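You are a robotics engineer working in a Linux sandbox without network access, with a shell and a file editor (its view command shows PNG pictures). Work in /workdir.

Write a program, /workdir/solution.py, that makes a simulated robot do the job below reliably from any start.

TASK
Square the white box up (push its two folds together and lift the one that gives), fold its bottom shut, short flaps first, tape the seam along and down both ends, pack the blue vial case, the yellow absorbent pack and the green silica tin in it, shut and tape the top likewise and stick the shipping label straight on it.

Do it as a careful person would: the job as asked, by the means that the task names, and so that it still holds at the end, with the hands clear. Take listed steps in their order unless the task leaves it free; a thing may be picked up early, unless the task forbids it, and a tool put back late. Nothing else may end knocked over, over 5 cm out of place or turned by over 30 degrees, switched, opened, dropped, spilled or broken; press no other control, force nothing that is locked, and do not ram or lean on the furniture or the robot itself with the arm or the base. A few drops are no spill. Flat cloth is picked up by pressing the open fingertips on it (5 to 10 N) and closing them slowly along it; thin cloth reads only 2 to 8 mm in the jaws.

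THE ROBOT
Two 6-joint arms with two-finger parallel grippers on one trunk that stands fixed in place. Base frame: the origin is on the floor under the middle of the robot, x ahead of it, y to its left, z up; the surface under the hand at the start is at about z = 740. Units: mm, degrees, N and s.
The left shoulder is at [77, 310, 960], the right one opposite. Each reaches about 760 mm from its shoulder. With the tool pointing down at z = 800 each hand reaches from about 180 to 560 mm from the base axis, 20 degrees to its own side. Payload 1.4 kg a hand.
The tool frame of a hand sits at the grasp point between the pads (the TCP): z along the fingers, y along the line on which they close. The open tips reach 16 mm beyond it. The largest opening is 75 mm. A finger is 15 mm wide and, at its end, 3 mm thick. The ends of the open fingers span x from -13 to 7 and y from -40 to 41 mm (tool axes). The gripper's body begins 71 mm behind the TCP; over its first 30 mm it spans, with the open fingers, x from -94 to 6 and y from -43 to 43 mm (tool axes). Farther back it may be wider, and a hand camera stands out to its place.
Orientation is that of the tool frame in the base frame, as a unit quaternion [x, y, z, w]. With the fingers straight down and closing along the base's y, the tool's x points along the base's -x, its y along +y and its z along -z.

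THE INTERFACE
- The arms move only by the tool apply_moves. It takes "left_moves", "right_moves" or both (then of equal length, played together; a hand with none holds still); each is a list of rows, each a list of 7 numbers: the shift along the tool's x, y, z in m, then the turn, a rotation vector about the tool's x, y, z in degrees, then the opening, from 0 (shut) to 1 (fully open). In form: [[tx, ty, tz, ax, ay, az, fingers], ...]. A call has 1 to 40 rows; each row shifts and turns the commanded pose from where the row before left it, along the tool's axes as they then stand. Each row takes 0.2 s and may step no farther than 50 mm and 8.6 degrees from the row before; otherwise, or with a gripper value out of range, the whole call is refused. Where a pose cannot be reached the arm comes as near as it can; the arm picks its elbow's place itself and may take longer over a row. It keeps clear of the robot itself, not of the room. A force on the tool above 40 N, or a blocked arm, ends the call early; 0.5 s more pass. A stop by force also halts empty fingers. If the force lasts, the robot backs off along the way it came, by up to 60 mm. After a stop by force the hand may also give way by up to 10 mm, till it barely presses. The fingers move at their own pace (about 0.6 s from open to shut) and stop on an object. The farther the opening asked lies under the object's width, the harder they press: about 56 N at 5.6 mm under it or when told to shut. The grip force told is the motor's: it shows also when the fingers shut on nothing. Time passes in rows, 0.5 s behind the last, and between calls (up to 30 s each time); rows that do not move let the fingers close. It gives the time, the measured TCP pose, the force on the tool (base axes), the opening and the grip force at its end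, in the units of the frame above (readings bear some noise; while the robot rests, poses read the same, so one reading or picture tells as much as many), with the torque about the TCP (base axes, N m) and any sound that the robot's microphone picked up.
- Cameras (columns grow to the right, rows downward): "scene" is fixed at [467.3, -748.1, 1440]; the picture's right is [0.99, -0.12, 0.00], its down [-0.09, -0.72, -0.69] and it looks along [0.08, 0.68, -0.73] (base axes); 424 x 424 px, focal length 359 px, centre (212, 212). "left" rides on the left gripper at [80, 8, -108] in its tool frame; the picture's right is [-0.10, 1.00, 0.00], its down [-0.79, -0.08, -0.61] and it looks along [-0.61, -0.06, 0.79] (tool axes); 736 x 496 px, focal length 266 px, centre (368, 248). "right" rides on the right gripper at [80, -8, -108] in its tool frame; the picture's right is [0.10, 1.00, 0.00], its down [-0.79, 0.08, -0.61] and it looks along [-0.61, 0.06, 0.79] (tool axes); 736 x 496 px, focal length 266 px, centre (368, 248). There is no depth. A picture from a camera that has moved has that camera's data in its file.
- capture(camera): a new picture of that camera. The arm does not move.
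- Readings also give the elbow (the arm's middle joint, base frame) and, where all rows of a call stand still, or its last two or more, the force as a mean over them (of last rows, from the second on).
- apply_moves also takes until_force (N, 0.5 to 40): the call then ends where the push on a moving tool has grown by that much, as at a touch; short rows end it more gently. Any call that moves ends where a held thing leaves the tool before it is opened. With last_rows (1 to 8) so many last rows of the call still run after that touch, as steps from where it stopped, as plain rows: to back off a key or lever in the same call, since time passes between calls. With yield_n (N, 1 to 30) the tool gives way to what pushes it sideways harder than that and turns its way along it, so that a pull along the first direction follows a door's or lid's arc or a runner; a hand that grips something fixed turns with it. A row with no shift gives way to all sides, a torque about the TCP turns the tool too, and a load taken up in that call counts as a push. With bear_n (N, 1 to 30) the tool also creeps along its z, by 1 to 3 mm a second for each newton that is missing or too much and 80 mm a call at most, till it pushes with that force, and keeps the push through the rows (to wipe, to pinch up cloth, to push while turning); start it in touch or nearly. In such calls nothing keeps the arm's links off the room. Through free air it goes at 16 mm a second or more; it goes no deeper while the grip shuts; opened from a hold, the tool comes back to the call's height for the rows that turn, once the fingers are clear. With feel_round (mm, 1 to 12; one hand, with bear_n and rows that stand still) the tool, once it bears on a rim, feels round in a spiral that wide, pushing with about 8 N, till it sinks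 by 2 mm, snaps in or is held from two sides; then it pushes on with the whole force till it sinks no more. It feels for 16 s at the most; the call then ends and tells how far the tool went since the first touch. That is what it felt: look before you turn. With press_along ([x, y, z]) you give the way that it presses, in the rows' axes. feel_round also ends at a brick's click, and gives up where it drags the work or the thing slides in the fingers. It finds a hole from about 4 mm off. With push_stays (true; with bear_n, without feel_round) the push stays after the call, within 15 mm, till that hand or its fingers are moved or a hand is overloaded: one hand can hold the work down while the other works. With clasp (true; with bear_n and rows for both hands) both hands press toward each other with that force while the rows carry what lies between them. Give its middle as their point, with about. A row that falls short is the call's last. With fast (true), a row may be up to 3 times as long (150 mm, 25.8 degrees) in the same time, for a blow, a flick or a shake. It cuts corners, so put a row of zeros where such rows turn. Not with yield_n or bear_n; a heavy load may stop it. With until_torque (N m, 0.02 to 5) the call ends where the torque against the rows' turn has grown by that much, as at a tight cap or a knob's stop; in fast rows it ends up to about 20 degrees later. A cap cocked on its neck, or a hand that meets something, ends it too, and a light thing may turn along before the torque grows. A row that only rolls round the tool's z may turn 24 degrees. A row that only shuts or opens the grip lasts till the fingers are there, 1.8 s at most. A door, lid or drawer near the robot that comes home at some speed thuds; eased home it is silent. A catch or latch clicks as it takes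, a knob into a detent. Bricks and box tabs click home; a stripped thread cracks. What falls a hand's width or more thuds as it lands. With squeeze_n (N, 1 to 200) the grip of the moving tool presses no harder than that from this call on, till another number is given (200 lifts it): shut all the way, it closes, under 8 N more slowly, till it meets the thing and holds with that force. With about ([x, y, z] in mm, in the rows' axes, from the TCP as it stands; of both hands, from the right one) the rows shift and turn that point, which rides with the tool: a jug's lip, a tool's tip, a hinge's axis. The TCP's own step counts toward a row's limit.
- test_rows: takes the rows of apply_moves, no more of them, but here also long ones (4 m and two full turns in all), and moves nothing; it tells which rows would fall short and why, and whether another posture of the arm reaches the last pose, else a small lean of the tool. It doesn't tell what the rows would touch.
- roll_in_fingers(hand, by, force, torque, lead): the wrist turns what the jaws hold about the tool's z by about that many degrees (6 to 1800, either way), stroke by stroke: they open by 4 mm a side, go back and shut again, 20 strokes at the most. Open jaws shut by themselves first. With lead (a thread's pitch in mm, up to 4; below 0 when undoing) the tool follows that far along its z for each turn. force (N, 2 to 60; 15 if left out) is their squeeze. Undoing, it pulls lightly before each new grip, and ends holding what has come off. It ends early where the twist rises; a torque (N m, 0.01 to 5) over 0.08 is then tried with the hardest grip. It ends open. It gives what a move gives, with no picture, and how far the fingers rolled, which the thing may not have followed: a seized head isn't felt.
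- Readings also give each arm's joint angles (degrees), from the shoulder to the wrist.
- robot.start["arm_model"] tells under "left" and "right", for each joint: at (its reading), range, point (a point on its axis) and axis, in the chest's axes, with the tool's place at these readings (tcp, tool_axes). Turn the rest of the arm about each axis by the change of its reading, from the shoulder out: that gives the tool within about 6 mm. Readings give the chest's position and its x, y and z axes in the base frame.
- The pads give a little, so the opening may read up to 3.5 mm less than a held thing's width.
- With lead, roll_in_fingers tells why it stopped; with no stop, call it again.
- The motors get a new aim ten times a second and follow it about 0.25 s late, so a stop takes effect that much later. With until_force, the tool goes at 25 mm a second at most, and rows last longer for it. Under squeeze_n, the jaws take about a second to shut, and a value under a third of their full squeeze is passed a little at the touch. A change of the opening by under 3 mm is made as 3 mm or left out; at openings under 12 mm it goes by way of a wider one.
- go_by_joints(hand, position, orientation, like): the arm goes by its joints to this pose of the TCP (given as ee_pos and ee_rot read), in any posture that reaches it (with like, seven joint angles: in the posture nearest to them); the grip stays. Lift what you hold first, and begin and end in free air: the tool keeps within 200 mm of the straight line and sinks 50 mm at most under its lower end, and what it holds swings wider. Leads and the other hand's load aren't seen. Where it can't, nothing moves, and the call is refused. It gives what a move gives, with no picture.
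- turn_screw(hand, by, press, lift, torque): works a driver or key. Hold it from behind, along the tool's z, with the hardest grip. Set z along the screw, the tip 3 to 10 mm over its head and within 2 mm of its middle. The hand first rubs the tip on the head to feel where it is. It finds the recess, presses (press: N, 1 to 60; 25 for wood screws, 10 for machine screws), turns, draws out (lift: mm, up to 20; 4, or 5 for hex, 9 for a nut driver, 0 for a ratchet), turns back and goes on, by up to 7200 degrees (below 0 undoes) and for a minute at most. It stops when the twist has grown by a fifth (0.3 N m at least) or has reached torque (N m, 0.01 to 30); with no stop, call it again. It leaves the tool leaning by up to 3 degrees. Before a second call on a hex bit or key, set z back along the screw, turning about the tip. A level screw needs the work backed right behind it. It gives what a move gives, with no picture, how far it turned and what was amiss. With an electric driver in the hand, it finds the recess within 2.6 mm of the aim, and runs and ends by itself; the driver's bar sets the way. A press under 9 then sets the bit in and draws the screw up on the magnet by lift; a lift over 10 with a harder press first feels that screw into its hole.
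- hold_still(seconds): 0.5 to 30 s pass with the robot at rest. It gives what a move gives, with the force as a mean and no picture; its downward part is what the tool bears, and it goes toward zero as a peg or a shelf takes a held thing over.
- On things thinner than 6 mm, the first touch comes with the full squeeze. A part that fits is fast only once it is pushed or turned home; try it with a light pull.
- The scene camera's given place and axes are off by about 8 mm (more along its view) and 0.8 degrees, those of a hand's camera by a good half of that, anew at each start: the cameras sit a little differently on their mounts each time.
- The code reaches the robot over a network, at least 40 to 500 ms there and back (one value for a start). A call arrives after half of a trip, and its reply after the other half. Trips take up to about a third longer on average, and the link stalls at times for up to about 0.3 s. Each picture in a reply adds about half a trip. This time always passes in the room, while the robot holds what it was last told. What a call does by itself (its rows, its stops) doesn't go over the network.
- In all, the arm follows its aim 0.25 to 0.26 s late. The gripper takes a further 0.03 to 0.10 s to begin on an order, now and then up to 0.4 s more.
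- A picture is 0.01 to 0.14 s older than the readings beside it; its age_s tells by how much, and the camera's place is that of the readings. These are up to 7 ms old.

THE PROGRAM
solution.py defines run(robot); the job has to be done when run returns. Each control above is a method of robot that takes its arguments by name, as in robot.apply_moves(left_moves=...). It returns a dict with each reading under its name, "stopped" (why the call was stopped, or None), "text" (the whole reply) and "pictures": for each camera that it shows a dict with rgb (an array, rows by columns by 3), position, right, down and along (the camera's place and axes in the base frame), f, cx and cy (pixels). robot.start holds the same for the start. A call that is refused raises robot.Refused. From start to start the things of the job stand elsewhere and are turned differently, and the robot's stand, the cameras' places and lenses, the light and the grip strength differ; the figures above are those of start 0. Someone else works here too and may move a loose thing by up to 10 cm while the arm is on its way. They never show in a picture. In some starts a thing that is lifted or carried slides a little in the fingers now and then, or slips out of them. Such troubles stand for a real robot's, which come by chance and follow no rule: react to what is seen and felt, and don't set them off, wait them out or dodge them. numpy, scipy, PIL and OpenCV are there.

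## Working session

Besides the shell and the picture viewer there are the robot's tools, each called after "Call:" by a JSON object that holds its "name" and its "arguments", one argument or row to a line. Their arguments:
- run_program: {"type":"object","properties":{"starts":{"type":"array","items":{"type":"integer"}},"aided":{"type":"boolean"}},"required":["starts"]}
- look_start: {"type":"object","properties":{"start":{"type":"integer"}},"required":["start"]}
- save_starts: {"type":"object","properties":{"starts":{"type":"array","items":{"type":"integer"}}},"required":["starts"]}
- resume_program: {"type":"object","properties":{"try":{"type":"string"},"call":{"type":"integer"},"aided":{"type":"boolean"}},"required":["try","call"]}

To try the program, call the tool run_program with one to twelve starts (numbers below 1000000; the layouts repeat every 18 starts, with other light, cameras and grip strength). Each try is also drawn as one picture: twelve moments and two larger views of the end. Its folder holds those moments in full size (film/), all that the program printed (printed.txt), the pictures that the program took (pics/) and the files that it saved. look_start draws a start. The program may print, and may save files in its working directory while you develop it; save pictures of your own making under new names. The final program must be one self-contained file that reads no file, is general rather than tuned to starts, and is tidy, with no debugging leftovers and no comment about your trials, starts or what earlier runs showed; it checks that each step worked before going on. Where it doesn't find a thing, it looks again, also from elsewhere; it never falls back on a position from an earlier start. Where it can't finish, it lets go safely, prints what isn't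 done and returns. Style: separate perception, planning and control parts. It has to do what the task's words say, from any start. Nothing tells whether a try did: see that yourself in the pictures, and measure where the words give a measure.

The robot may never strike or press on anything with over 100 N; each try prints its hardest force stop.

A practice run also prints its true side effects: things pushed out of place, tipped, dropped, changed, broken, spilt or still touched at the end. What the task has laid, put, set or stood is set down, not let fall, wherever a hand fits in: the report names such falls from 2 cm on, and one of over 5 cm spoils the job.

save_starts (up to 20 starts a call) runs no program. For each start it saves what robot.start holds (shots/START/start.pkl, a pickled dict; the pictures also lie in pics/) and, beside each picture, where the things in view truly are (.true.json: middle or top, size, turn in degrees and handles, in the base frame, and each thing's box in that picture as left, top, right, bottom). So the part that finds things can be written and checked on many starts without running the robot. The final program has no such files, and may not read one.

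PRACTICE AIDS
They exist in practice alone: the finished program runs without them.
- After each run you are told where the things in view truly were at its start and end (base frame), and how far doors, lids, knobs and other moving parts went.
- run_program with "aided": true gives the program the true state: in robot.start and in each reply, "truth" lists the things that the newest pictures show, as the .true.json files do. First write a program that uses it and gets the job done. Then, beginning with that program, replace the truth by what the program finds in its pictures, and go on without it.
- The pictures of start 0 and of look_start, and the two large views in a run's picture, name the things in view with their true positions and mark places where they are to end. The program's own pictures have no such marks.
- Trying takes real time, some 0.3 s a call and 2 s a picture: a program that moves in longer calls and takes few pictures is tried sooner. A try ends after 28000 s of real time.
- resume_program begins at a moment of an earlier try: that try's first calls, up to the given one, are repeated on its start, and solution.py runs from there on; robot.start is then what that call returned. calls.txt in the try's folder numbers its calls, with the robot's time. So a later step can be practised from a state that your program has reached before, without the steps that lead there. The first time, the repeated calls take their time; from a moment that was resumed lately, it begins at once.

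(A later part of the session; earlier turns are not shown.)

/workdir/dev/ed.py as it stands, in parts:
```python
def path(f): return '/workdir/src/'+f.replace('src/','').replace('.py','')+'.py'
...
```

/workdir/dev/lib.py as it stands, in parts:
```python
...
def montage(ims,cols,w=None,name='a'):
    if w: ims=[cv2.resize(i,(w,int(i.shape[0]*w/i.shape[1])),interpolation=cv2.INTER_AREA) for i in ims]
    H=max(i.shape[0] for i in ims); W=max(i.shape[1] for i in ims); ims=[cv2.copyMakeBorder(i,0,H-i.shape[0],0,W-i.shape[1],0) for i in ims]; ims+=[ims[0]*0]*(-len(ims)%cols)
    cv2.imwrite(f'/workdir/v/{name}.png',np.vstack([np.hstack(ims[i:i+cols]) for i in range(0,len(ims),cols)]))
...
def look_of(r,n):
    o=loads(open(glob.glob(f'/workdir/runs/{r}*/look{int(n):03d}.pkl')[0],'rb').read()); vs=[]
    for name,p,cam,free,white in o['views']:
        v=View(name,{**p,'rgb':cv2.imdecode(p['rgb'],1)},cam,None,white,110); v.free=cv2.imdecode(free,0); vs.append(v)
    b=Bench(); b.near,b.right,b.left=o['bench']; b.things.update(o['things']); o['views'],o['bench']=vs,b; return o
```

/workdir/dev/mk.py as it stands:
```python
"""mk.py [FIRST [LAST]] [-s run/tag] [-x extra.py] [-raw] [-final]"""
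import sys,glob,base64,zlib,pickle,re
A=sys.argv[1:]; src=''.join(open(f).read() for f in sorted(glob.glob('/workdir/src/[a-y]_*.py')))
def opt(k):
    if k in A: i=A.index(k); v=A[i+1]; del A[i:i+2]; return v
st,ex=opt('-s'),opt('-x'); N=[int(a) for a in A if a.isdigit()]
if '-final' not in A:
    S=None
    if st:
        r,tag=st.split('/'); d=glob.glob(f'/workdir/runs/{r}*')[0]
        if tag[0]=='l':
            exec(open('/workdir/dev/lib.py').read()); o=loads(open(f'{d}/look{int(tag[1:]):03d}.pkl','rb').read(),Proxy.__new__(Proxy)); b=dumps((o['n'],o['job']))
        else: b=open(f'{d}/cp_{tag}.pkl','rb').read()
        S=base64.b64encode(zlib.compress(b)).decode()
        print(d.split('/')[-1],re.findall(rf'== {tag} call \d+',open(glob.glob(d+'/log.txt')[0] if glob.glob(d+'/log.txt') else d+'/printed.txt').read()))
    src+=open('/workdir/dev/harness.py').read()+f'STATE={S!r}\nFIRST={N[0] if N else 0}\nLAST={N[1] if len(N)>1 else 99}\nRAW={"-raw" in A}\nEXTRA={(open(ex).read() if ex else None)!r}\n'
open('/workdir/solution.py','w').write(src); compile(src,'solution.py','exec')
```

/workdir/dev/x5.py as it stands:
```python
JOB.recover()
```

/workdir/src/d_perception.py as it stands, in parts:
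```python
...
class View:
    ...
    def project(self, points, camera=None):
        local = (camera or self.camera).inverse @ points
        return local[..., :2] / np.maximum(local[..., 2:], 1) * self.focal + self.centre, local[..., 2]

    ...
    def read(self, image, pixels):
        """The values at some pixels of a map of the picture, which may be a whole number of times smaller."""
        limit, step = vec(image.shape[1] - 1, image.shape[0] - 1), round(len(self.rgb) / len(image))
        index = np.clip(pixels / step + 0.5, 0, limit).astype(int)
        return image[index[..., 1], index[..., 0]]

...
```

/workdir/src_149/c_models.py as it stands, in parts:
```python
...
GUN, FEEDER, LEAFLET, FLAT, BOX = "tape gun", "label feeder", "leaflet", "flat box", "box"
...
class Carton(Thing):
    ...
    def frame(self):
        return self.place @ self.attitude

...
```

```bash
cd /workdir; python dev/mk.py 10 13 -s 149_start106/r658 -x dev/x5.py >/dev/null; export OMP_NUM_THREADS=1; cat > dev/t.py <<'E'
exec(open('/workdir/dev/lib.py').read())
import os
ims=[]
for r,lo,hi in (('149_start119',247,275),('149_start116',592,622)):
    ns=[int(os.path.basename(f)[4:7]) for f in sorted(glob.glob(f'/workdir/runs/{r}/look*.pkl'))]; ns=[n for n in ns if lo<=n<=hi]; print(ns)
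    for n in ns[:4]:
        o=look_of(r,n)
        for v in o['views']:
            if v.name=='scene' or (v.name=='right'):
                c=v.project(o['things'][BOX].frame.p)[0].astype(int); im=v.rgb[:,:,::-1]; h=90 if v.name=='scene' else 200
                im=cv2.copyMakeBorder(im,400,400,400,400,0)[c[1]+400-h:c[1]+400+h,c[0]+400-h:c[0]+400+h]
                if im.size: im=cv2.resize(im,(300,300),interpolation=cv2.INTER_CUBIC); cv2.putText(im,f'{r[-3:]} {n} {v.name}',(3,14),0,.5,(0,255,255),1); ims.append(im)
montage(ims,5)
E
python dev/t.py; sed -n '/^def taping/,/^@recipe/p' src/e_planning3.py
```

```text
[247, 248, 264, 270, 274]
[592, 593, 614, 620]
def taping(carton, gun, grasp, hold_along, hold_tilt, brace_along, brace_toward, brace_tilt, brace_grip, flip,
           clearance=10):
    """The left hand holds the flaps shut, then steadies the box; the right one rolls the tape on.

    A box that stands on its open flaps is steadied lightly, as it sways under a load.
    """
    script, top, box = Script(), carton.top, replace(carton, flaps=SHUT).solid
    wall = END_WALL + ROLLER_RADIUS

    def roll(name, along, height, lean, push=ZERO, **left):
        R = axes(Y, (-sin(lean), 0, -cos(lean)))
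        place = top @ placing(ROLLER, vec(along, 0, height), R)
        aim = Aim(place @ grasp, 0.0, top.R @ push, grasp.inverse @ ROLLER)
        script.add(name, box, carried=gun.at(place).model, right=aim, **left)

    def hold(height, force=0, back=0):
        R = axes((-sin(hold_tilt), 0, -cos(hold_tilt)), X)
        return touch(top, (hold_along + back, 0, height), R, -UP, force, 1.0)

    def brace(height, force=0):
        across = -66 + brace_grip * FULL_OPENING / 2 * abs(cos(brace_toward))
        return touch(top, (brace_along, across, height), leaning(brace_toward, brace_tilt, brace_toward + flip),
                     -UP, force, brace_grip)

    # The arm is so soft at the roller that it is led clear past each corner before it presses the other way.
    on_top, pause = ROLLER_RADIUS, -25
    roll("ready", -wall - 40, -25, -2, left=hold(95, back=20))
    for height, force in ((45, 0), (0, 12), (0, 26)):
        script.add("hold", box, left=hold(height, force))
    for gap, height, force in ((15, -TAPE_END, 0), (0, -TAPE_END, 0), (0, -TAPE_END, 5), (0, -14, 5)):
        roll("wall", -wall - gap, height, -10, X * force)
    roll("corner", -wall, on_top + clearance, -3, 3 * X)
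    roll("corner", 8 - END_WALL, on_top + clearance, -3)
    roll("start", 8 - END_WALL, on_top, -3, -6 * UP)
    roll("start", pause, on_top, 0, -6 * UP)
    for name, aim in (("let go", hold(0)), ("let go", hold(35)), ("swap", brace(35)),
                      ("brace", brace(0)), ("brace", brace(0, 12))):
        roll(name, pause, on_top, 0, -6 * UP, left=aim)
    for along, lean, force in ((40, 20, 6), (80, 35, 6), (END_WALL - 6, 50, 5), (END_WALL + 6, 55, 2)):
        roll("finish", along, on_top, lean, -force * UP)
    for height in (on_top, -4 - clearance):
        roll("down", wall + clearance, height, 60)
    for height in (-4 - clearance, 6 - TAPE_END):
        roll("down", wall, height, 60, -5 * X, left=brace(0, 28 if carton.bottom_shut else 17))
    roll("cut", wall, -TAPE_END, 30, -4 * X)
    roll("leave", wall + clearance + 10, -TAPE_END, 30)
    roll("leave", wall + clearance + 10, 45, 30, left=brace(0))
    script.add("leave", box, left=brace(35))
    return script


@recipe(station=((385, 440, 490), (-170, -10, 130), (62, 90, 118)),
```

View /workdir/v/a.png

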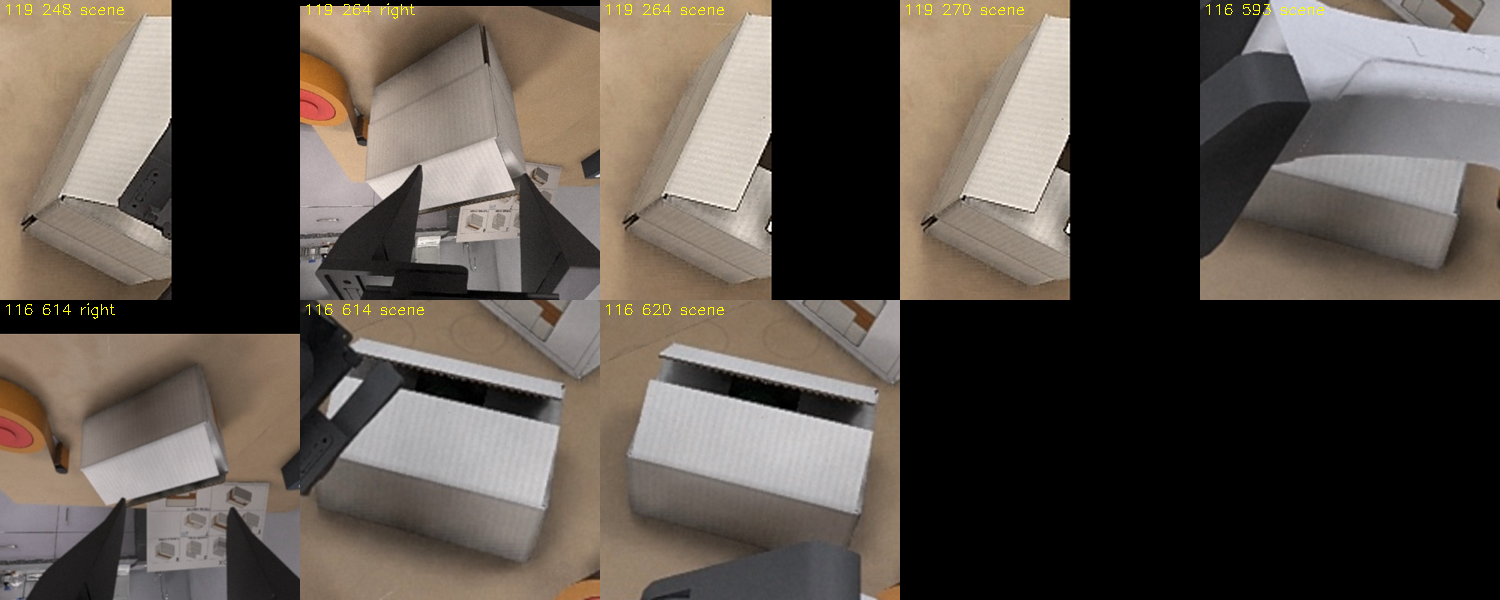

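Call:
{"name": "resume_program", "arguments": {
  "try": "149_start106",
  "call": 658
}}

```text
start 106: the program ran to its end; ended at 1502 s after 125 calls; force stops 0; side effects: none; picture: runs/151_start106/film.png
truly, at the start (base frame, mm): white box middle [489.0, -75.0, 742.0], turned -107.0 degrees; blue vial case middle [437.0, 341.0, 759.0], turned -73.0 degrees; white box inside top [447.0, -62.0, 818.0], turned -107.0 degrees; yellow absorbent pack middle [385.0, 146.0, 755.0], turned 150.0 degrees; green silica tin middle [390.0, -367.0, 758.0], turned -58.0 degrees; shipping label middle [706.0, 212.0, 815.0], turned -106.0 degrees; white box back bottom flap middle [360.0, -193.0, 751.0], turned to 0.0 degrees (shut 90.0, open 0.0); white box right bottom flap middle [354.0, -227.0, 744.0], turned to -0.0 degrees (shut 90.0, open 0.0); white box front bottom flap middle [404.0, -49.0, 742.0], turned to 0.0 degrees (shut 90.0, open 0.0); white box back wall middle [445.0, -219.0, 751.0], turned to 178.0 degrees (shut 90.0, open 0.0); white box left bottom flap middle [419.0, -17.0, 748.0], turned to 0.0 degrees (shut 90.0, open 0.0); white box right wall middle [435.0, -252.0, 744.0], turned to 2.0 degrees (shut 90.0, open 0.0); white box left wall middle [500.0, -42.0, 748.0], turned to 2.0 degrees (shut 90.0, open 0.0); white box back top flap middle [530.0, -245.0, 751.0], turned to 0.0 degrees (shut 90.0, open 0.0); white box right top flap middle [516.0, -277.0, 744.0], turned to -0.0 degrees (shut 90.0, open 0.0); white box front top flap middle [574.0, -102.0, 742.0], turned to 0.0 degrees (shut 90.0, open 0.0)
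truly, at the end (base frame, mm): white box middle [547.0, -122.0, 792.0], turned -46.0 degrees; shipping label middle [470.0, -202.0, 845.0], turned -136.0 degrees; white box back top flap middle [465.0, -203.0, 843.0], turned to 90.3 degrees (shut 90.0, open 0.0); white box left top flap middle [441.0, -123.0, 839.0], turned to 90.0 degrees (shut 90.0, open 0.0); white box back wall middle [438.0, -230.0, 792.0], turned to 90.6 degrees (shut 90.0, open 0.0); white box left wall middle [414.0, -96.0, 792.0], turned to 89.4 degrees (shut 90.0, open 0.0); white box front top flap middle [520.0, -149.0, 843.0], turned to 90.3 degrees (shut 90.0, open 0.0); white box right top flap middle [544.0, -229.0, 839.0], turned to 90.0 degrees (shut 90.0, open 0.0); white box back bottom flap middle [465.0, -203.0, 742.0], turned to 90.0 degrees (shut 90.0, open 0.0); white box right wall middle [570.0, -256.0, 792.0], turned to 89.4 degrees (shut 90.0, open 0.0)
truly, parts that move: white box back bottom flap turns from 90 (shut) to 0 (open) degrees: 0 at the start, -1.5 to 90.3 on the way, 90 at the end; white box right bottom flap turns from 90 (shut) to 0 (open) degrees: -0 at the start, -0.9 to 134.3 on the way, 89.7 at the end; white box front bottom flap turns from 90 (shut) to 0 (open) degrees: 0 at the start, -1.5 to 90.3 on the way, 90 at the end; white box back wall turns from 90 (shut) to 0 (open) degrees: 178 at the start, 45 to 178 on the way, 90.6 at the end; white box left bottom flap turns from 90 (shut) to 0 (open) degrees: 0 at the start, -0.8 to 152.9 on the way, 89.7 at the end; white box right wall turns from 90 (shut) to 0 (open) degrees: 2 at the start, 2 to 135 on the way, 89.4 at the end; white box left wall turns from 90 (shut) to 0 (open) degrees: 2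 at the start, 2 to 135 on the way, 89.4 at the end; white box back top flap turns from 90 (shut) to 0 (open) degrees: 0 at the start, -1 to 90.3 on the way, 90.3 at the end
== r658 call 658 t=0
  [671] box (500,-170,134) tip0 lean0 [90,90,45,45] T  1s
== 10 call 671 t=1248
   shut and tape the top
 taping  w3.6 1s  xtures/0@down24=4
 taking_gun  w0.0 0s  
  [677] pe gun (518,-411,63) T  0s
  [681] pe gun (518,-410,63) T  0s
  [685] slide_in_jaws 2.6656072144999556
 taping  w3.6 1s  xtures/0@down24=4
  [688] slide_in_jaws 1.7370555465031303
  [690] box (500,-171,134) tip0 lean0 [90,90,45,45] T  1s
  [690] fit_across 1
 taping  w3.6 0s  xtures/0@down24=4
  [693] heard rip, snap, rip, rip stopped None
  [695] heard rip, rip, rip stopped None
  [700] heard rip, rip, rip, rip, rip stopped None
  [701] heard rip, rip, rip stopped None
  [702] heard rip, rip stopped None
  [703] heard snap, rip, snap stopped None
  [714] pe gun (518,-410,64) T  0s
  [717] box (500,-168,134) tip0 lean0 [90,90,90,90] T  1s
== 11 call 723 t=1368
   put the tape gun back
 returning_gun  w0.0 0s  
  [729] pe gun (519,-406,64) T  0s
  [733] pe gun (524,-401,63) T  0s
  [745] pe gun (683,-417,-2) T  0s
== 12 call 745 t=1396
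   stick the label on
 peeling  w0.0 0s  
 labelling  w0.0 0s  
 peeling  w0.0 0s  
  [751] feeder (738,217,-16) T  0s
 labelling  w0.0 0s  
  [762] box (502,-173,135) tip0 lean0 [90,90,90,90] T  1s
  [777] box (500,-171,134) tip0 lean0 [90,90,90,90] T  1s
== 13 call 783 t=1500
END cpu 14
```

```bash
cd /workdir; python dev/lint.py; python dev/mk.py; cp -r src src_152
```

```text
unused []
dups []
3004 lines
```

Call:
{"name": "run_program", "arguments": {
  "starts": [127,128,129,130,131,132,133,134,135,136]
}}

```text
start 127: the program ran to its end; ended at 1519 s after 692 calls; force stops 0; side effects: none; picture: runs/152_start127/film.png
truly, at the start (base frame, mm): white box middle [521.0, 4.0, 742.0], turned -98.0 degrees; blue vial case middle [455.0, 375.0, 759.0], turned 42.0 degrees; white box inside top [477.0, 10.0, 818.0], turned -98.0 degrees; yellow absorbent pack middle [450.0, 214.0, 755.0], turned -142.0 degrees; green silica tin middle [444.0, -349.0, 758.0], turned -124.0 degrees; shipping label middle [738.0, 274.0, 815.0], turned -89.0 degrees; white box left bottom flap middle [442.0, 51.0, 748.0], turned to 0.0 degrees (shut 90.0, open 0.0); white box front bottom flap middle [433.0, 16.0, 742.0], turned to 0.0 degrees (shut 90.0, open 0.0); white box back bottom flap middle [413.0, -132.0, 751.0], turned to 0.0 degrees (shut 90.0, open 0.0); white box right bottom flap middle [412.0, -168.0, 744.0], turned to -0.0 degrees (shut 90.0, open 0.0); white box left wall middle [526.0, 39.0, 748.0], turned to 2.0 degrees (shut 90.0, open 0.0); white box back wall middle [501.0, -144.0, 751.0], turned to 178.0 degrees (shut 90.0, open 0.0); white box right wall middle [496.0, -179.0, 744.0], turned to 2.0 degrees (shut 90.0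, open 0.0); white box left top flap middle [610.0, 27.0, 748.0], turned to 0.0 degrees (shut 90.0, open 0.0); white box front top flap middle [609.0, -8.0, 742.0], turned to 0.0 degrees (shut 90.0, open 0.0); white box back top flap middle [589.0, -156.0, 751.0], turned to 0.0 degrees (shut 90.0, open 0.0)
truly, at the end (base frame, mm): white box middle [554.0, -117.0, 792.0], turned -48.0 degrees; shipping label middle [476.0, -191.0, 845.0], turned -138.0 degrees; white box back top flap middle [471.0, -196.0, 843.0], turned to 90.3 degrees (shut 90.0, open 0.0); white box left top flap middle [449.0, -114.0, 839.0], turned to 90.0 degrees (shut 90.0, open 0.0); white box back wall middle [442.0, -222.0, 792.0], turned to 91.0 degrees (shut 90.0, open 0.0); white box left wall middle [423.0, -87.0, 792.0], turned to 89.0 degrees (shut 90.0, open 0.0); white box front top flap middle [526.0, -143.0, 843.0], turned to 90.3 degrees (shut 90.0, open 0.0); white box right top flap middle [547.0, -224.0, 839.0], turned to 90.0 degrees (shut 90.0, open 0.0); white box back bottom flap middle [471.0, -196.0, 742.0], turned to 90.0 degrees (shut 90.0, open 0.0); white box right wall middle [573.0, -252.0, 792.0], turned to 89.0 degrees (shut 90.0, open 0.0)
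truly, parts that move: white box left bottom flap turns from 90 (shut) to 0 (open) degrees: 0 at the start, -0.8 to 150.8 on the way, 89.7 at the end; white box front bottom flap turns from 90 (shut) to 0 (open) degrees: 0 at the start, 0 to 90.3 on the way, 90 at the end; white box back bottom flap turns from 90 (shut) to 0 (open) degrees: 0 at the start, -1.1 to 90.3 on the way, 90 at the end; white box right bottom flap turns from 90 (shut) to 0 (open) degrees: -0 at the start, -0.6 to 133 on the way, 89.7 at the end; white box left wall turns from 90 (shut) to 0 (open) degrees: 2 at the start, 2 to 134.9 on the way, 89 at the end; white box back wall turns from 90 (shut) to 0 (open) degrees: 178 at the start, 45.1 to 178 on the way, 91 at the end; white box right wall turns from 90 (shut) to 0 (open) degrees: 2 at the start, 2 to 134.9 on the way, 89 at the end; white box left top flap turns from 90 (shut) to 0 (open) degrees: 0 at the start, -1.4 to 153.1 on the way, 90 at the end
[692] END cpu 194

start 128: the program ran to its end; ended at 1758 s after 720 calls; force stops 0; side effects: none; picture: runs/152_start128/film.png
truly, at the start (base frame, mm): white box middle [479.0, -13.0, 742.0], turned -67.0 degrees; blue vial case middle [423.0, 171.0, 759.0], turned 1.0 degrees; white box inside top [437.0, -30.0, 818.0], turned -67.0 degrees; yellow absorbent pack middle [462.0, 286.0, 755.0], turned 118.0 degrees; green silica tin middle [464.0, -350.0, 758.0], turned -80.0 degrees; shipping label middle [583.0, 311.0, 815.0], turned -76.0 degrees; white box front bottom flap middle [397.0, -47.0, 742.0], turned to 0.0 degrees (shut 90.0, open 0.0); white box left bottom flap middle [387.0, -13.0, 748.0], turned to 0.0 degrees (shut 90.0, open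 0.0); white box back bottom flap middle [454.0, -185.0, 751.0], turned to 0.0 degrees (shut 90.0, open 0.0); white box left wall middle [465.0, 20.0, 748.0], turned to 2.0 degrees (shut 90.0, open 0.0); white box back wall middle [536.0, -151.0, 751.0], turned to 178.0 degrees (shut 90.0, open 0.0); label feeder middle [609.0, 317.0, 777.0], turned -76.0 degrees; white box left top flap middle [544.0, 52.0, 748.0], turned to 0.0 degrees (shut 90.0, open 0.0); white box front top flap middle [561.0, 21.0, 742.0], turned to 0.0 degrees (shut 90.0, open 0.0); white box back top flap middle [618.0, -117.0, 751.0], turned to 0.0 degrees (shut 90.0, open 0.0)
truly, at the end (base frame, mm): white box middle [557.0, -106.0, 792.0], turned -45.0 degrees; shipping label middle [483.0, -184.0, 845.0], turned -135.0 degrees; white box back top flap middle [478.0, -190.0, 843.0], turned to 90.3 degrees (shut 90.0, open 0.0); white box left top flap middle [453.0, -109.0, 839.0], turned to 90.0 degrees (shut 90.0, open 0.0); white box back wall middle [451.0, -217.0, 792.0], turned to 91.4 degrees (shut 90.0, open 0.0); white box left wall middle [425.0, -82.0, 792.0], turned to 88.6 degrees (shut 90.0, open 0.0); white box front top flap middle [530.0, -133.0, 843.0], turned to 90.2 degrees (shut 90.0, open 0.0); white box right top flap middle [556.0, -214.0, 839.0], turned to 90.0 degrees (shut 90.0, open 0.0); white box back bottom flap middle [478.0, -190.0, 742.0], turned to 90.0 degrees (shut 90.0, open 0.0); white box right wall middle [583.0, -241.0, 792.0], turned to 88.6 degrees (shut 90.0, open 0.0); label feeder middle [609.0, 317.0, 777.0], turned -76.0 degrees; red tape gun middle [520.0, -478.0, 769.0], turned 7.0 degrees
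truly, parts that move: white box front bottom flap turns from 90 (shut) to 0 (open) degrees: 0 at the start, -1.5 to 90.3 on the way, 90 at the end; white box left bottom flap turns from 90 (shut) to 0 (open) degrees: 0 at the start, -2.1 to 152.8 on the way, 89.7 at the end; white box back bottom flap turns from 90 (shut) to 0 (open) degrees: 0 at the start, -1.5 to 90.3 on the way, 90 at the end; white box left wall turns from 90 (shut) to 0 (open) degrees: 2 at the start, 2 to 132.9 on the way, 88.6 at the end; white box back wall turns from 90 (shut) to 0 (open) degrees: 178 at the start, 47.1 to 178 on the way, 91.4 at the end; white box left top flap turns from 90 (shut) to 0 (open) degrees: 0 at the start, -1.5 to 150.5 on the way, 90 at the end; white box front top flap turns from 90 (shut) to 0 (open) degrees: 0 at the start, -6 to 90.3 on the way, 90.2 at the end; white box back top flap turns from 90 (shut) to 0 (open) degrees: 0 at the start, 0 to 90.3 on the way, 90.3 at the end
[344] A try failed, as the blue vial case has been moved.
[354]  FAIL packing (400,-35,94) body1@lower8=13 xtures/0@take2=15
[354]  FAIL setting_aside (488,542,48) xtures/0@take2=13
[366]  FAIL packing (409,96,79) body1@lower9=12 xtures/0@take2=8
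[417]  FAIL packing (414,37,104) marg1@above6=5 body1@lower9=6 feeder/0@take2=9
[720] END cpu 212

start 129: the program ran to its end; ended at 1324 s after 677 calls; force stops 0; side effects: none; picture: runs/152_start129/film.png
truly, at the start (base frame, mm): white box middle [479.0, 126.0, 742.0], turned -80.0 degrees; blue vial case middle [466.0, 339.0, 759.0], turned 81.0 degrees; white box inside top [435.0, 118.0, 818.0], turned -80.0 degrees; yellow absorbent pack middle [543.0, 507.0, 755.0], turned -157.0 degrees; green silica tin middle [482.0, -202.0, 758.0], turned -80.0 degrees; shipping label middle [663.0, 347.0, 815.0], turned -121.0 degrees; white box back bottom flap middle [418.0, -37.0, 751.0], turned to 0.0 degrees (shut 90.0, open 0.0); white box front bottom flap middle [391.0, 111.0, 742.0], turned to 0.0 degrees (shut 90.0, open 0.0); white box left bottom flap middle [389.0, 146.0, 748.0], turned to 0.0 degrees (shut 90.0, open 0.0); white box back wall middle [505.0, -21.0, 751.0], turned to 178.0 degrees (shut 90.0, open 0.0); white box left wall middle [473.0, 161.0, 748.0], turned to 2.0 degrees (shut 90.0, open 0.0); white box back top flap middle [593.0, -5.0, 751.0], turned to 0.0 degrees (shut 90.0, open 0.0); white box front top flap middle [566.0, 142.0, 742.0], turned to 0.0 degrees (shut 90.0, open 0.0); white box left top flap middle [556.0, 176.0, 748.0], turned to 0.0 degrees (shut 90.0, open 0.0)
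truly, at the end (base frame, mm): white box middle [556.0, -114.0, 792.0], turned -44.0 degrees; shipping label middle [484.0, -191.0, 845.0], turned -134.0 degrees; white box back top flap middle [476.0, -198.0, 843.0], turned to 90.2 degrees (shut 90.0, open 0.0); white box left top flap middle [450.0, -119.0, 839.0], turned to 89.9 degrees (shut 90.0, open 0.0); white box back wall middle [450.0, -226.0, 792.0], turned to 90.3 degrees (shut 90.0, open 0.0); white box left wall middle [422.0, -93.0, 792.0], turned to 89.7 degrees (shut 90.0, open 0.0); white box front top flap middle [529.0, -142.0, 843.0], turned to 90.2 degrees (shut 90.0, open 0.0); white box back bottom flap middle [476.0, -198.0, 742.0], turned to 90.0 degrees (shut 90.0, open 0.0)
truly, parts that move: white box back bottom flap turns from 90 (shut) to 0 (open) degrees: 0 at the start, -1.4 to 90.3 on the way, 90 at the end; white box front bottom flap turns from 90 (shut) to 0 (open) degrees: 0 at the start, -1.1 to 90.3 on the way, 90 at the end; white box left bottom flap turns from 90 (shut) to 0 (open) degrees: 0 at the start, 0 to 148.7 on the way, 89.8 at the end; white box back wall turns from 90 (shut) to 0 (open) degrees: 178 at the start, 46.5 to 178 on the way, 90.3 at the end; white box left wall turns from 90 (shut) to 0 (open) degrees: 2 at the start, 2 to 133.5 on the way, 89.7 at the end; white box back top flap turns from 90 (shut) to 0 (open) degrees: 0 at the start, 0 to 90.3 on the way, 90.2 at the end; white box front top flap turns from 90 (shut) to 0 (open) degrees: 0 at the start, -7.6 to 90.3 on the way, 90.2 at the end; white box left top flap turns from 90 (shut) to 0 (open) degrees: 0 at the start, -1.1 to 146.9 on the way, 89.9 at the end
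[677] END cpu 164

start 130: the program ran to its end; ended at 1381 s after 672 calls; force stops 0; side effects: none; picture: runs/152_start130/film.png
truly, at the start (base frame, mm): white box middle [495.0, -25.0, 742.0], turned -90.0 degrees; blue vial case middle [490.0, 277.0, 759.0], turned 91.0 degrees; white box inside top [450.0, -25.0, 818.0], turned -90.0 degrees; yellow absorbent pack middle [490.0, 149.0, 755.0], turned -100.0 degrees; green silica tin middle [400.0, -365.0, 758.0], turned -90.0 degrees; shipping label middle [615.0, 240.0, 815.0], turned -90.0 degrees; white box back bottom flap middle [406.0, -175.0, 751.0], turned to 0.0 degrees (shut 90.0, open 0.0); white box front bottom flap middle [406.0, -25.0, 742.0], turned to 0.0 degrees (shut 90.0, open 0.0); white box left bottom flap middle [410.0, 10.0, 748.0], turned to 0.0 degrees (shut 90.0, open 0.0); white box back wall middle [495.0, -175.0, 751.0], turned to 178.0 degrees (shut 90.0, open 0.0); white box left wall middle [495.0, 10.0, 748.0], turned to 2.0 degrees (shut 90.0, open 0.0); white box back top flap middle [584.0, -175.0, 751.0], turned to 0.0 degrees (shut 90.0, open 0.0); white box front top flap middle [584.0, -25.0, 742.0], turned to 0.0 degrees (shut 90.0, open 0.0); white box left top flap middle [580.0, 10.0, 748.0], turned to 0.0 degrees (shut 90.0, open 0.0)
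truly, at the end (base frame, mm): white box middle [554.0, -123.0, 792.0], turned -46.0 degrees; shipping label middle [477.0, -197.0, 845.0], turned -136.0 degrees; white box back top flap middle [473.0, -205.0, 843.0], turned to 90.3 degrees (shut 90.0, open 0.0); white box left top flap middle [449.0, -124.0, 839.0], turned to 90.0 degrees (shut 90.0, open 0.0); white box back wall middle [445.0, -232.0, 792.0], turned to 91.4 degrees (shut 90.0, open 0.0); white box left wall middle [422.0, -97.0, 792.0], turned to 88.6 degrees (shut 90.0, open 0.0); white box front top flap middle [526.0, -149.0, 843.0], turned to 90.2 degrees (shut 90.0, open 0.0); white box right top flap middle [550.0, -231.0, 839.0], turned to 90.0 degrees (shut 90.0, open 0.0); white box back bottom flap middle [473.0, -205.0, 742.0], turned to 90.0 degrees (shut 90.0, open 0.0); white box right wall middle [577.0, -258.0, 792.0], turned to 88.6 degrees (shut 90.0, open 0.0); red tape gun middle [518.0, -446.0, 769.0], turned 10.0 degrees; label feeder middle [641.0, 240.0, 777.0], turned -90.0 degrees
truly, parts that move: white box back bottom flap turns from 90 (shut) to 0 (open) degrees: 0 at the start, -0.6 to 90.3 on the way, 90 at the end; white box front bottom flap turns from 90 (shut) to 0 (open) degrees: 0 at the start, -0.8 to 90.3 on the way, 90 at the end; white box left bottom flap turns from 90 (shut) to 0 (open) degrees: 0 at the start, -0.4 to 153.5 on the way, 89.7 at the end; white box back wall turns from 90 (shut) to 0 (open) degrees: 178 at the start, 45.5 to 178 on the way, 91.4 at the end; white box left wall turns from 90 (shut) to 0 (open) degrees: 2 at the start, 2 to 134.5 on the way, 88.6 at the end; white box back top flap turns from 90 (shut) to 0 (open) degrees: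 0 at the start, 0 to 90.3 on the way, 90.3 at the end; white box front top flap turns from 90 (shut) to 0 (open) degrees: 0 at the start, -5.2 to 90.3 on the way, 90.2 at the end; white box left top flap turns from 90 (shut) to 0 (open) degrees: 0 at the start, -1.5 to 152.5 on the way, 90 at the end
[672] END cpu 194

start 131: the program ran to its end; ended at 1284 s after 652 calls; force stops 0; side effects: none; picture: runs/152_start131/film.png
truly, at the start (base frame, mm): white box middle [438.0, 32.0, 742.0], turned -107.0 degrees; blue vial case middle [534.0, 458.0, 759.0], turned 82.0 degrees; white box inside top [396.0, 45.0, 818.0], turned -107.0 degrees; yellow absorbent pack middle [338.0, 268.0, 755.0], turned 180.0 degrees; green silica tin middle [335.0, -242.0, 758.0], turned -113.0 degrees; shipping label middle [591.0, 262.0, 815.0], turned -60.0 degrees; white box back bottom flap middle [310.0, -86.0, 751.0], turned to 0.0 degrees (shut 90.0, open 0.0); white box right bottom flap middle [304.0, -120.0, 744.0], turned to -0.0 degrees (shut 90.0, open 0.0); white box left bottom flap middle [367.0, 90.0, 748.0], turned to 0.0 degrees (shut 90.0, open 0.0); white box back wall middle [395.0, -111.0, 751.0], turned to 178.0 degrees (shut 90.0, open 0.0); white box front bottom flap middle [353.0, 58.0, 742.0], turned to 0.0 degrees (shut 90.0, open 0.0); white box right wall middle [385.0, -145.0, 744.0], turned to 2.0 degrees (shut 90.0, open 0.0); white box left wall middle [448.0, 66.0, 748.0], turned to 2.0 degrees (shut 90.0, open 0.0); white box back top flap middle [480.0, -137.0, 751.0], turned to 0.0 degrees (shut 90.0, open 0.0); white box right top flap middle [467.0, -169.0, 744.0], turned to -0.0 degrees (shut 90.0, open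 0.0); white box left top flap middle [530.0, 42.0, 748.0], turned to 0.0 degrees (shut 90.0, open 0.0)
truly, at the end (base frame, mm): white box middle [549.0, -8.0, 792.0], turned -64.0 degrees; shipping label middle [450.0, -57.0, 845.0], turned -154.0 degrees; white box back top flap middle [445.0, -60.0, 843.0], turned to 90.2 degrees (shut 90.0, open 0.0); white box back wall middle [411.0, -76.0, 792.0], turned to 90.7 degrees (shut 90.0, open 0.0); white box left top flap middle [448.0, 24.0, 839.0], turned to 89.9 degrees (shut 90.0, open 0.0); white box left wall middle [432.0, 59.0, 792.0], turned to 89.3 degrees (shut 90.0, open 0.0); white box right top flap middle [511.0, -109.0, 839.0], turned to 89.9 degrees (shut 90.0, open 0.0); white box right wall middle [528.0, -143.0, 792.0], turned to 89.3 degrees (shut 90.0, open 0.0); white box front top flap middle [514.0, -25.0, 843.0], turned to 90.2 degrees (shut 90.0, open 0.0); white box back bottom flap middle [445.0, -60.0, 742.0], turned to 90.0 degrees (shut 90.0, open 0.0); red tape gun middle [562.0, -341.0, 769.0], turned 14.0 degrees; label feeder middle [614.0, 275.0, 777.0], turned -60.0 degrees
truly, parts that move: white box back bottom flap turns from 90 (shut) to 0 (open) degrees: 0 at the start, -1.4 to 90.3 on the way, 90 at the end; white box right bottom flap turns from 90 (shut) to 0 (open) degrees: -0 at the start, -0.4 to 133.8 on the way, 89.7 at the end; white box left bottom flap turns from 90 (shut) to 0 (open) degrees: 0 at the start, -0.4 to 152.3 on the way, 89.7 at the end; white box back wall turns from 90 (shut) to 0 (open) degrees: 178 at the start, 46.1 to 178 on the way, 90.7 at the end; white box front bottom flap turns from 90 (shut) to 0 (open) degrees: 0 at the start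, -1.5 to 90.3 on the way, 90 at the end; white box right wall turns from 90 (shut) to 0 (open) degrees: 2 at the start, 2 to 133.9 on the way, 89.3 at the end; white box left wall turns from 90 (shut) to 0 (open) degrees: 2 at the start, 2 to 133.9 on the way, 89.3 at the end; white box back top flap turns from 90 (shut) to 0 (open) degrees: 0 at the start, 0 to 90.3 on the way, 90.2 at the end
[652] END cpu 178

start 132: the program ran to its end; ended at 1274 s after 645 calls; force stops 0; side effects: none; picture: runs/152_start132/film.png
truly, at the start (base frame, mm): white box middle [445.0, 25.0, 742.0], turned -90.0 degrees; blue vial case middle [594.0, 175.0, 759.0], turned -166.0 degrees; white box inside top [400.0, 25.0, 818.0], turned -90.0 degrees; yellow absorbent pack middle [339.0, 218.0, 755.0], turned 116.0 degrees; green silica tin middle [350.0, -315.0, 758.0], turned -90.0 degrees; shipping label middle [565.0, 290.0, 815.0], turned -90.0 degrees; white box back bottom flap middle [356.0, -125.0, 751.0], turned to 0.0 degrees (shut 90.0, open 0.0); white box right bottom flap middle [360.0, -160.0, 744.0], turned to -0.0 degrees (shut 90.0, open 0.0); white box back wall middle [445.0, -125.0, 751.0], turned to 178.0 degrees (shut 90.0, open 0.0); white box front bottom flap middle [356.0, 25.0, 742.0], turned to 0.0 degrees (shut 90.0, open 0.0); white box right wall middle [445.0, -160.0, 744.0], turned to 2.0 degrees (shut 90.0, open 0.0); white box left bottom flap middle [360.0, 60.0, 748.0], turned to 0.0 degrees (shut 90.0, open 0.0); white box left wall middle [445.0, 60.0, 748.0], turned to 2.0 degrees (shut 90.0, open 0.0); white box back top flap middle [534.0, -125.0, 751.0], turned to 0.0 degrees (shut 90.0, open 0.0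); white box right top flap middle [530.0, -160.0, 744.0], turned to -0.0 degrees (shut 90.0, open 0.0); white box front top flap middle [534.0, 25.0, 742.0], turned to 0.0 degrees (shut 90.0, open 0.0)
truly, at the end (base frame, mm): white box middle [553.0, -112.0, 792.0], turned -41.0 degrees; shipping label middle [485.0, -193.0, 845.0], turned -132.0 degrees; white box back top flap middle [477.0, -200.0, 843.0], turned to 90.3 degrees (shut 90.0, open 0.0); white box left top flap middle [447.0, -122.0, 839.0], turned to 90.0 degrees (shut 90.0, open 0.0); white box back wall middle [452.0, -229.0, 792.0], turned to 90.6 degrees (shut 90.0, open 0.0); white box left wall middle [418.0, -97.0, 792.0], turned to 89.4 degrees (shut 90.0, open 0.0); white box front top flap middle [527.0, -141.0, 843.0], turned to 90.3 degrees (shut 90.0, open 0.0); white box right top flap middle [557.0, -220.0, 839.0], turned to 90.0 degrees (shut 90.0, open 0.0); white box right wall middle [586.0, -245.0, 792.0], turned to 89.4 degrees (shut 90.0, open 0.0); red tape gun middle [482.0, -403.0, 769.0], turned 10.0 degrees; label feeder middle [591.0, 290.0, 777.0], turned -90.0 degrees
truly, parts that move: white box back bottom flap turns from 90 (shut) to 0 (open) degrees: 0 at the start, -1.5 to 90.3 on the way, 90 at the end; white box right bottom flap turns from 90 (shut) to 0 (open) degrees: -0 at the start, -0.9 to 134.9 on the way, 89.7 at the end; white box back wall turns from 90 (shut) to 0 (open) degrees: 178 at the start, 47.5 to 178 on the way, 90.6 at the end; white box front bottom flap turns from 90 (shut) to 0 (open) degrees: 0 at the start, -1.5 to 90.3 on the way, 90 at the end; white box right wall turns from 90 (shut) to 0 (open) degrees: 2 at the start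, 2 to 132.5 on the way, 89.4 at the end; white box left bottom flap turns from 90 (shut) to 0 (open) degrees: 0 at the start, -0.4 to 151.4 on the way, 89.7 at the end; white box left wall turns from 90 (shut) to 0 (open) degrees: 2 at the start, 2 to 132.5 on the way, 89.4 at the end; white box back top flap turns from 90 (shut) to 0 (open) degrees: 0 at the start, 0 to 90.3 on the way, 90.3 at the end
[645] END cpu 166

start 133: the program ran to its end; ended at 1347 s after 676 calls; force stops 0; side effects: none; picture: runs/152_start133/film.png
truly, at the start (base frame, mm): white box middle [489.0, 38.0, 742.0], turned -109.0 degrees; blue vial case middle [489.0, 252.0, 759.0], turned 105.0 degrees; white box inside top [446.0, 53.0, 818.0], turned -109.0 degrees; yellow absorbent pack middle [377.0, 250.0, 755.0], turned -12.0 degrees; green silica tin middle [418.0, -256.0, 758.0], turned -96.0 degrees; shipping label middle [611.0, 263.0, 815.0], turned -80.0 degrees; white box back bottom flap middle [356.0, -75.0, 751.0], turned to 0.0 degrees (shut 90.0, open 0.0); white box right bottom flap middle [348.0, -109.0, 744.0], turned to -0.0 degrees (shut 90.0, open 0.0); white box left bottom flap middle [420.0, 99.0, 748.0], turned to 0.0 degrees (shut 90.0, open 0.0); white box front bottom flap middle [405.0, 67.0, 742.0], turned to 0.0 degrees (shut 90.0, open 0.0); white box back wall middle [440.0, -104.0, 751.0], turned to 178.0 degrees (shut 90.0, open 0.0); label feeder middle [636.0, 268.0, 777.0], turned -80.0 degrees; white box left wall middle [500.0, 71.0, 748.0], turned to 2.0 degrees (shut 90.0, open 0.0); white box back top flap middle [524.0, -133.0, 751.0], turned to 0.0 degrees (shut 90.0, open 0.0); white box left top flap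 middle [580.0, 44.0, 748.0], turned to 0.0 degrees (shut 90.0, open 0.0); white box front top flap middle [573.0, 9.0, 742.0], turned to 0.0 degrees (shut 90.0, open 0.0)
truly, at the end (base frame, mm): white box middle [553.0, -129.0, 792.0], turned -46.0 degrees; shipping label middle [480.0, -204.0, 845.0], turned -135.0 degrees; white box back top flap middle [471.0, -211.0, 843.0], turned to 90.2 degrees (shut 90.0, open 0.0); white box left top flap middle [447.0, -130.0, 839.0], turned to 89.9 degrees (shut 90.0, open 0.0); white box back wall middle [444.0, -237.0, 792.0], turned to 90.7 degrees (shut 90.0, open 0.0); white box left wall middle [420.0, -103.0, 792.0], turned to 89.3 degrees (shut 90.0, open 0.0); white box front top flap middle [526.0, -156.0, 843.0], turned to 90.2 degrees (shut 90.0, open 0.0); white box right top flap middle [550.0, -236.0, 839.0], turned to 89.9 degrees (shut 90.0, open 0.0); white box right wall middle [576.0, -263.0, 792.0], turned to 89.3 degrees (shut 90.0, open 0.0); red tape gun middle [555.0, -352.0, 769.0], turned -1.0 degrees; label feeder middle [636.0, 268.0, 777.0], turned -80.0 degrees
truly, parts that move: white box back bottom flap turns from 90 (shut) to 0 (open) degrees: 0 at the start, -0.9 to 90.3 on the way, 90 at the end; white box right bottom flap turns from 90 (shut) to 0 (open) degrees: -0 at the start, -1.3 to 131.6 on the way, 89.7 at the end; white box left bottom flap turns from 90 (shut) to 0 (open) degrees: 0 at the start, -0.9 to 150.5 on the way, 89.7 at the end; white box front bottom flap turns from 90 (shut) to 0 (open) degrees: 0 at the start, 0 to 90.3 on the way, 90 at the end; white box back wall turns from 90 (shut) to 0 (open) degrees: 178 at the start, 45.9 to 178 on the way,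 90.7 at the end; white box left wall turns from 90 (shut) to 0 (open) degrees: 2 at the start, 2 to 134.1 on the way, 89.3 at the end; white box back top flap turns from 90 (shut) to 0 (open) degrees: 0 at the start, 0 to 90.3 on the way, 90.2 at the end; white box left top flap turns from 90 (shut) to 0 (open) degrees: 0 at the start, -1.5 to 148.2 on the way, 89.9 at the end
[676] END cpu 185

start 134: the program ran to its end; ended at 1378 s after 604 calls; force stops 0; side effects: none; picture: runs/152_start134/film.png
truly, at the start (base frame, mm): blue vial case middle [363.0, 235.0, 759.0], turned -110.0 degrees; white box inside top [422.0, 5.0, 818.0], turned -112.0 degrees; yellow absorbent pack middle [465.0, 426.0, 755.0], turned -24.0 degrees; green silica tin middle [313.0, -290.0, 758.0], turned -86.0 degrees; shipping label middle [485.0, 254.0, 815.0], turned -72.0 degrees; white box back bottom flap middle [325.0, -118.0, 751.0], turned to 0.0 degrees (shut 90.0, open 0.0); white box front bottom flap middle [381.0, 22.0, 742.0], turned to 0.0 degrees (shut 90.0, open 0.0); white box left bottom flap middle [398.0, 53.0, 748.0], turned to 0.0 degrees (shut 90.0, open 0.0); label feeder middle [510.0, 262.0, 777.0], turned -72.0 degrees; white box back wall middle [408.0, -151.0, 751.0], turned to 178.0 degrees (shut 90.0, open 0.0); white box left wall middle [477.0, 21.0, 748.0], turned to 2.0 degrees (shut 90.0, open 0.0); white box back top flap middle [490.0, -184.0, 751.0], turned to 0.0 degrees (shut 90.0, open 0.0); white box left top flap middle [555.0, -10.0, 748.0], turned to 0.0 degrees (shut 90.0, open 0.0); white box front top flap middle [546.0, -44.0, 742.0], turned to 0.0 degrees (shut 90.0, open 0.0)
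truly, at the end (base frame, mm): white box middle [552.0, -131.0, 792.0], turned -46.0 degrees; shipping label middle [478.0, -208.0, 845.0], turned -137.0 degrees; white box back top flap middle [471.0, -213.0, 843.0], turned to 90.3 degrees (shut 90.0, open 0.0); white box left top flap middle [447.0, -132.0, 839.0], turned to 90.0 degrees (shut 90.0, open 0.0); white box back wall middle [444.0, -240.0, 792.0], turned to 91.0 degrees (shut 90.0, open 0.0); white box left wall middle [420.0, -105.0, 792.0], turned to 89.0 degrees (shut 90.0, open 0.0); white box front top flap middle [525.0, -157.0, 843.0], turned to 90.3 degrees (shut 90.0, open 0.0); white box right top flap middle [549.0, -238.0, 839.0], turned to 90.0 degrees (shut 90.0, open 0.0); label feeder middle [510.0, 262.0, 777.0], turned -72.0 degrees; white box right wall middle [576.0, -265.0, 792.0], turned to 89.0 degrees (shut 90.0, open 0.0); red tape gun middle [557.0, -410.0, 769.0], turned -5.0 degrees
truly, parts that move: white box back bottom flap turns from 90 (shut) to 0 (open) degrees: 0 at the start, -1.5 to 90.3 on the way, 90 at the end; white box front bottom flap turns from 90 (shut) to 0 (open) degrees: 0 at the start, -1.5 to 90.3 on the way, 90 at the end; white box left bottom flap turns from 90 (shut) to 0 (open) degrees: 0 at the start, -1 to 151.3 on the way, 89.7 at the end; white box back wall turns from 90 (shut) to 0 (open) degrees: 178 at the start, 47.2 to 178 on the way, 91 at the end; white box left wall turns from 90 (shut) to 0 (open) degrees: 2 at the start, 2 to 132.8 on the way, 89 at the end; white box back top flap turns from 90 (shut) to 0 (open) degrees: 0 at the start, -1.5 to 90.3 on the way, 90.3 at the end; white box left top flap turns from 90 (shut) to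 0 (open) degrees: 0 at the start, -1 to 149.1 on the way, 90 at the end; white box front top flap turns from 90 (shut) to 0 (open) degrees: 0 at the start, -5.9 to 90.3 on the way, 90.3 at the end
[604] END cpu 161

start 135: the program ran to its end; ended at 1343 s after 677 calls; force stops 0; side effects: none; picture: runs/152_start135/film.png
truly, at the start (base frame, mm): white box middle [469.0, -30.0, 742.0], turned -100.0 degrees; blue vial case middle [521.0, 163.0, 759.0], turned -77.0 degrees; white box inside top [425.0, -23.0, 818.0], turned -100.0 degrees; yellow absorbent pack middle [420.0, 164.0, 755.0], turned -8.0 degrees; green silica tin middle [500.0, -321.0, 758.0], turned -121.0 degrees; shipping label middle [586.0, 293.0, 815.0], turned -76.0 degrees; white box back bottom flap middle [356.0, -163.0, 751.0], turned to 0.0 degrees (shut 90.0, open 0.0); white box front bottom flap middle [382.0, -15.0, 742.0], turned to 0.0 degrees (shut 90.0, open 0.0); white box right bottom flap middle [354.0, -198.0, 744.0], turned to -0.0 degrees (shut 90.0, open 0.0); white box left bottom flap middle [392.0, 19.0, 748.0], turned to 0.0 degrees (shut 90.0, open 0.0); white box back wall middle [444.0, -178.0, 751.0], turned to 178.0 degrees (shut 90.0, open 0.0); white box right wall middle [438.0, -213.0, 744.0], turned to 2.0 degrees (shut 90.0, open 0.0); white box left wall middle [475.0, 4.0, 748.0], turned to 2.0 degrees (shut 90.0, open 0.0); white box back top flap middle [531.0, -193.0, 751.0], turned to 0.0 degrees (shut 90.0, open 0.0); white box front top flap middle [557.0, -46.0, 742.0], turned to 0.0 degrees (shut 90.0, open 0.0); white box left top flap middle [559.0, -10.0, 748.0], turned to 0.0 degrees (shut 90.0, open 0.0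)
truly, at the end (base frame, mm): white box middle [541.0, -110.0, 792.0], turned -44.0 degrees; shipping label middle [471.0, -191.0, 845.0], turned -132.0 degrees; white box back top flap middle [463.0, -196.0, 843.0], turned to 90.3 degrees (shut 90.0, open 0.0); white box left top flap middle [436.0, -115.0, 839.0], turned to 90.0 degrees (shut 90.0, open 0.0); white box back wall middle [437.0, -223.0, 792.0], turned to 91.3 degrees (shut 90.0, open 0.0); white box left wall middle [408.0, -89.0, 792.0], turned to 88.7 degrees (shut 90.0, open 0.0); white box front top flap middle [514.0, -138.0, 843.0], turned to 90.3 degrees (shut 90.0, open 0.0); white box right top flap middle [541.0, -218.0, 839.0], turned to 90.0 degrees (shut 90.0, open 0.0); white box back bottom flap middle [463.0, -196.0, 742.0], turned to 90.0 degrees (shut 90.0, open 0.0); white box right wall middle [569.0, -244.0, 792.0], turned to 88.7 degrees (shut 90.0, open 0.0); label feeder middle [611.0, 299.0, 777.0], turned -76.0 degrees; red tape gun middle [559.0, -489.0, 769.0], turned 9.0 degrees
truly, parts that move: white box back bottom flap turns from 90 (shut) to 0 (open) degrees: 0 at the start, -1.5 to 90.3 on the way, 90 at the end; white box front bottom flap turns from 90 (shut) to 0 (open) degrees: 0 at the start, -1.5 to 90.3 on the way, 90 at the end; white box right bottom flap turns from 90 (shut) to 0 (open) degrees: -0 at the start, -0.3 to 135.6 on the way, 89.7 at the end; white box left bottom flap turns from 90 (shut) to 0 (open) degrees: 0 at the start, -0.4 to 152 on the way, 89.7 at the end; white box back wall turns from 90 (shut) to 0 (open) degrees: 178 at the start, 45.9 to 178 on the way, 91.3 at the end; white box right wall turns from 90 (shut) to 0 (open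) degrees: 2 at the start, 2 to 134.1 on the way, 88.7 at the end; white box left wall turns from 90 (shut) to 0 (open) degrees: 2 at the start, 2 to 134.1 on the way, 88.7 at the end; white box back top flap turns from 90 (shut) to 0 (open) degrees: 0 at the start, 0 to 90.3 on the way, 90.3 at the end
[677] END cpu 164

start 136: the program ran to its end; ended at 1025 s after 285 calls; force stops 0; side effects: parcel right bottom is still touched; picture: runs/152_start136/film.png
truly, at the start (base frame, mm): blue vial case middle [511.0, 359.0, 759.0], turned 153.0 degrees; white box inside top [504.0, 69.0, 818.0], turned -111.0 degrees; yellow absorbent pack middle [439.0, 251.0, 755.0], turned 165.0 degrees; green silica tin middle [420.0, -279.0, 758.0], turned -77.0 degrees; shipping label middle [726.0, 295.0, 815.0], turned -93.0 degrees; white box back bottom flap middle [410.0, -56.0, 751.0], turned to 0.0 degrees (shut 90.0, open 0.0); white box right bottom flap middle [401.0, -90.0, 744.0], turned to -0.0 degrees (shut 90.0, open 0.0); white box back wall middle [493.0, -87.0, 751.0], turned to 178.0 degrees (shut 90.0, open 0.0); white box front bottom flap middle [462.0, 84.0, 742.0], turned to 0.0 degrees (shut 90.0, open 0.0); white box left bottom flap middle [478.0, 116.0, 748.0], turned to 0.0 degrees (shut 90.0, open 0.0); white box right wall middle [481.0, -120.0, 744.0], turned to 2.0 degrees (shut 90.0, open 0.0); white box left wall middle [558.0, 86.0, 748.0], turned to 2.0 degrees (shut 90.0, open 0.0); white box right top flap middle [560.0, -150.0, 744.0], turned to -0.0 degrees (shut 90.0, open 0.0); white box back top flap middle [576.0, -119.0, 751.0], turned to 0.0 degrees (shut 90.0, open 0.0); white box front top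 flap middle [629.0, 22.0, 742.0], turned to 0.0 degrees (shut 90.0, open 0.0); white box left top flap middle [638.0, 56.0, 748.0], turned to 0.0 degrees (shut 90.0, open 0.0)
truly, at the end (base frame, mm): white box middle [380.0, -15.0, 788.0], turned -124.0 degrees; blue vial case middle [511.0, 359.0, 759.0], turned 153.0 degrees; white box inside top [367.0, 9.0, 872.0], turned -124.0 degrees; yellow absorbent pack middle [451.0, 497.0, 755.0], turned -173.0 degrees; green silica tin middle [419.0, -440.0, 758.0], turned -78.0 degrees; shipping label middle [726.0, 295.0, 815.0], turned -93.0 degrees; white box right top flap middle [345.0, -215.0, 797.0], turned to 0.2 degrees (shut 90.0, open 0.0); white box right wall middle [279.0, -167.0, 818.0], turned to 2.0 degrees (shut 90.0, open 0.0); white box back top flap middle [370.0, -189.0, 797.0], turned to -0.3 degrees (shut 90.0, open 0.0); white box back wall middle [300.0, -138.0, 819.0], turned to 178.0 degrees (shut 90.0, open 0.0); white box right bottom flap middle [213.0, -118.0, 840.0], turned to 0.9 degrees (shut 90.0, open 0.0); white box back bottom flap middle [231.0, -87.0, 842.0], turned to -0.6 degrees (shut 90.0, open 0.0); white box left bottom flap middle [335.0, 62.0, 810.0], turned to -0.3 degrees (shut 90.0, open 0.0); white box front bottom flap middle [310.0, 36.0, 810.0], turned to 0.5 degrees (shut 90.0, open 0.0); white box left wall middle [401.0, 14.0, 789.0], turned to 2.0 degrees (shut 90.0, open 0.0); white box front top flap middle [450.0, -65.0, 766.0], turned to 0.9 degrees (shut 90.0, open 0.0)
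truly, parts that move: white box back bottom flap turns from 90 (shut) to 0 (open) degrees: 0 at the start, -0.6 to 0.9 on the way, -0.6 at the end; white box right bottom flap turns from 90 (shut) to 0 (open) degrees: -0 at the start, -0.8 to 0.9 on the way, 0.9 at the end; white box back wall turns from 90 (shut) to 0 (open) degrees: 178 at the start, 178 to 178 on the way, 178 at the end; white box front bottom flap turns from 90 (shut) to 0 (open) degrees: 0 at the start, 0 to 0.6 on the way, 0.5 at the end; white box left bottom flap turns from 90 (shut) to 0 (open) degrees: 0 at the start, -0.5 to 0 on the way, -0.3 at the end; white box right wall turns from 90 (shut) to 0 (open) degrees: 2 at the start, 2 to 2 on the way, 2 at the end; white box left wall turns from 90 (shut) to 0 (open) degrees: 2 at the start, 2 to 2 on the way, 2 at the end; white box right top flap turns from 90 (shut) to 0 (open) degrees: -0 at the start, -0 to 0.4 on the way, 0.2 at the end
[43] A try failed, as a move was stopped: stopped in row 6 (left hand): the held thing left the tool; the commanded pose is now the measured one.
[111] A try failed, as the top of the box has not come up.
[161] A try failed, as the top of the box has not come up.
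[183] A try failed, as the top of the box has not come up.
[217] A try failed, as the box is not to be seen.
[251] A try failed, as the box is not to be seen.
[285] A try failed, as the box is not to be seen.
[285] ERR Trouble('7 tries in a row failed') ['persist:2646']
```

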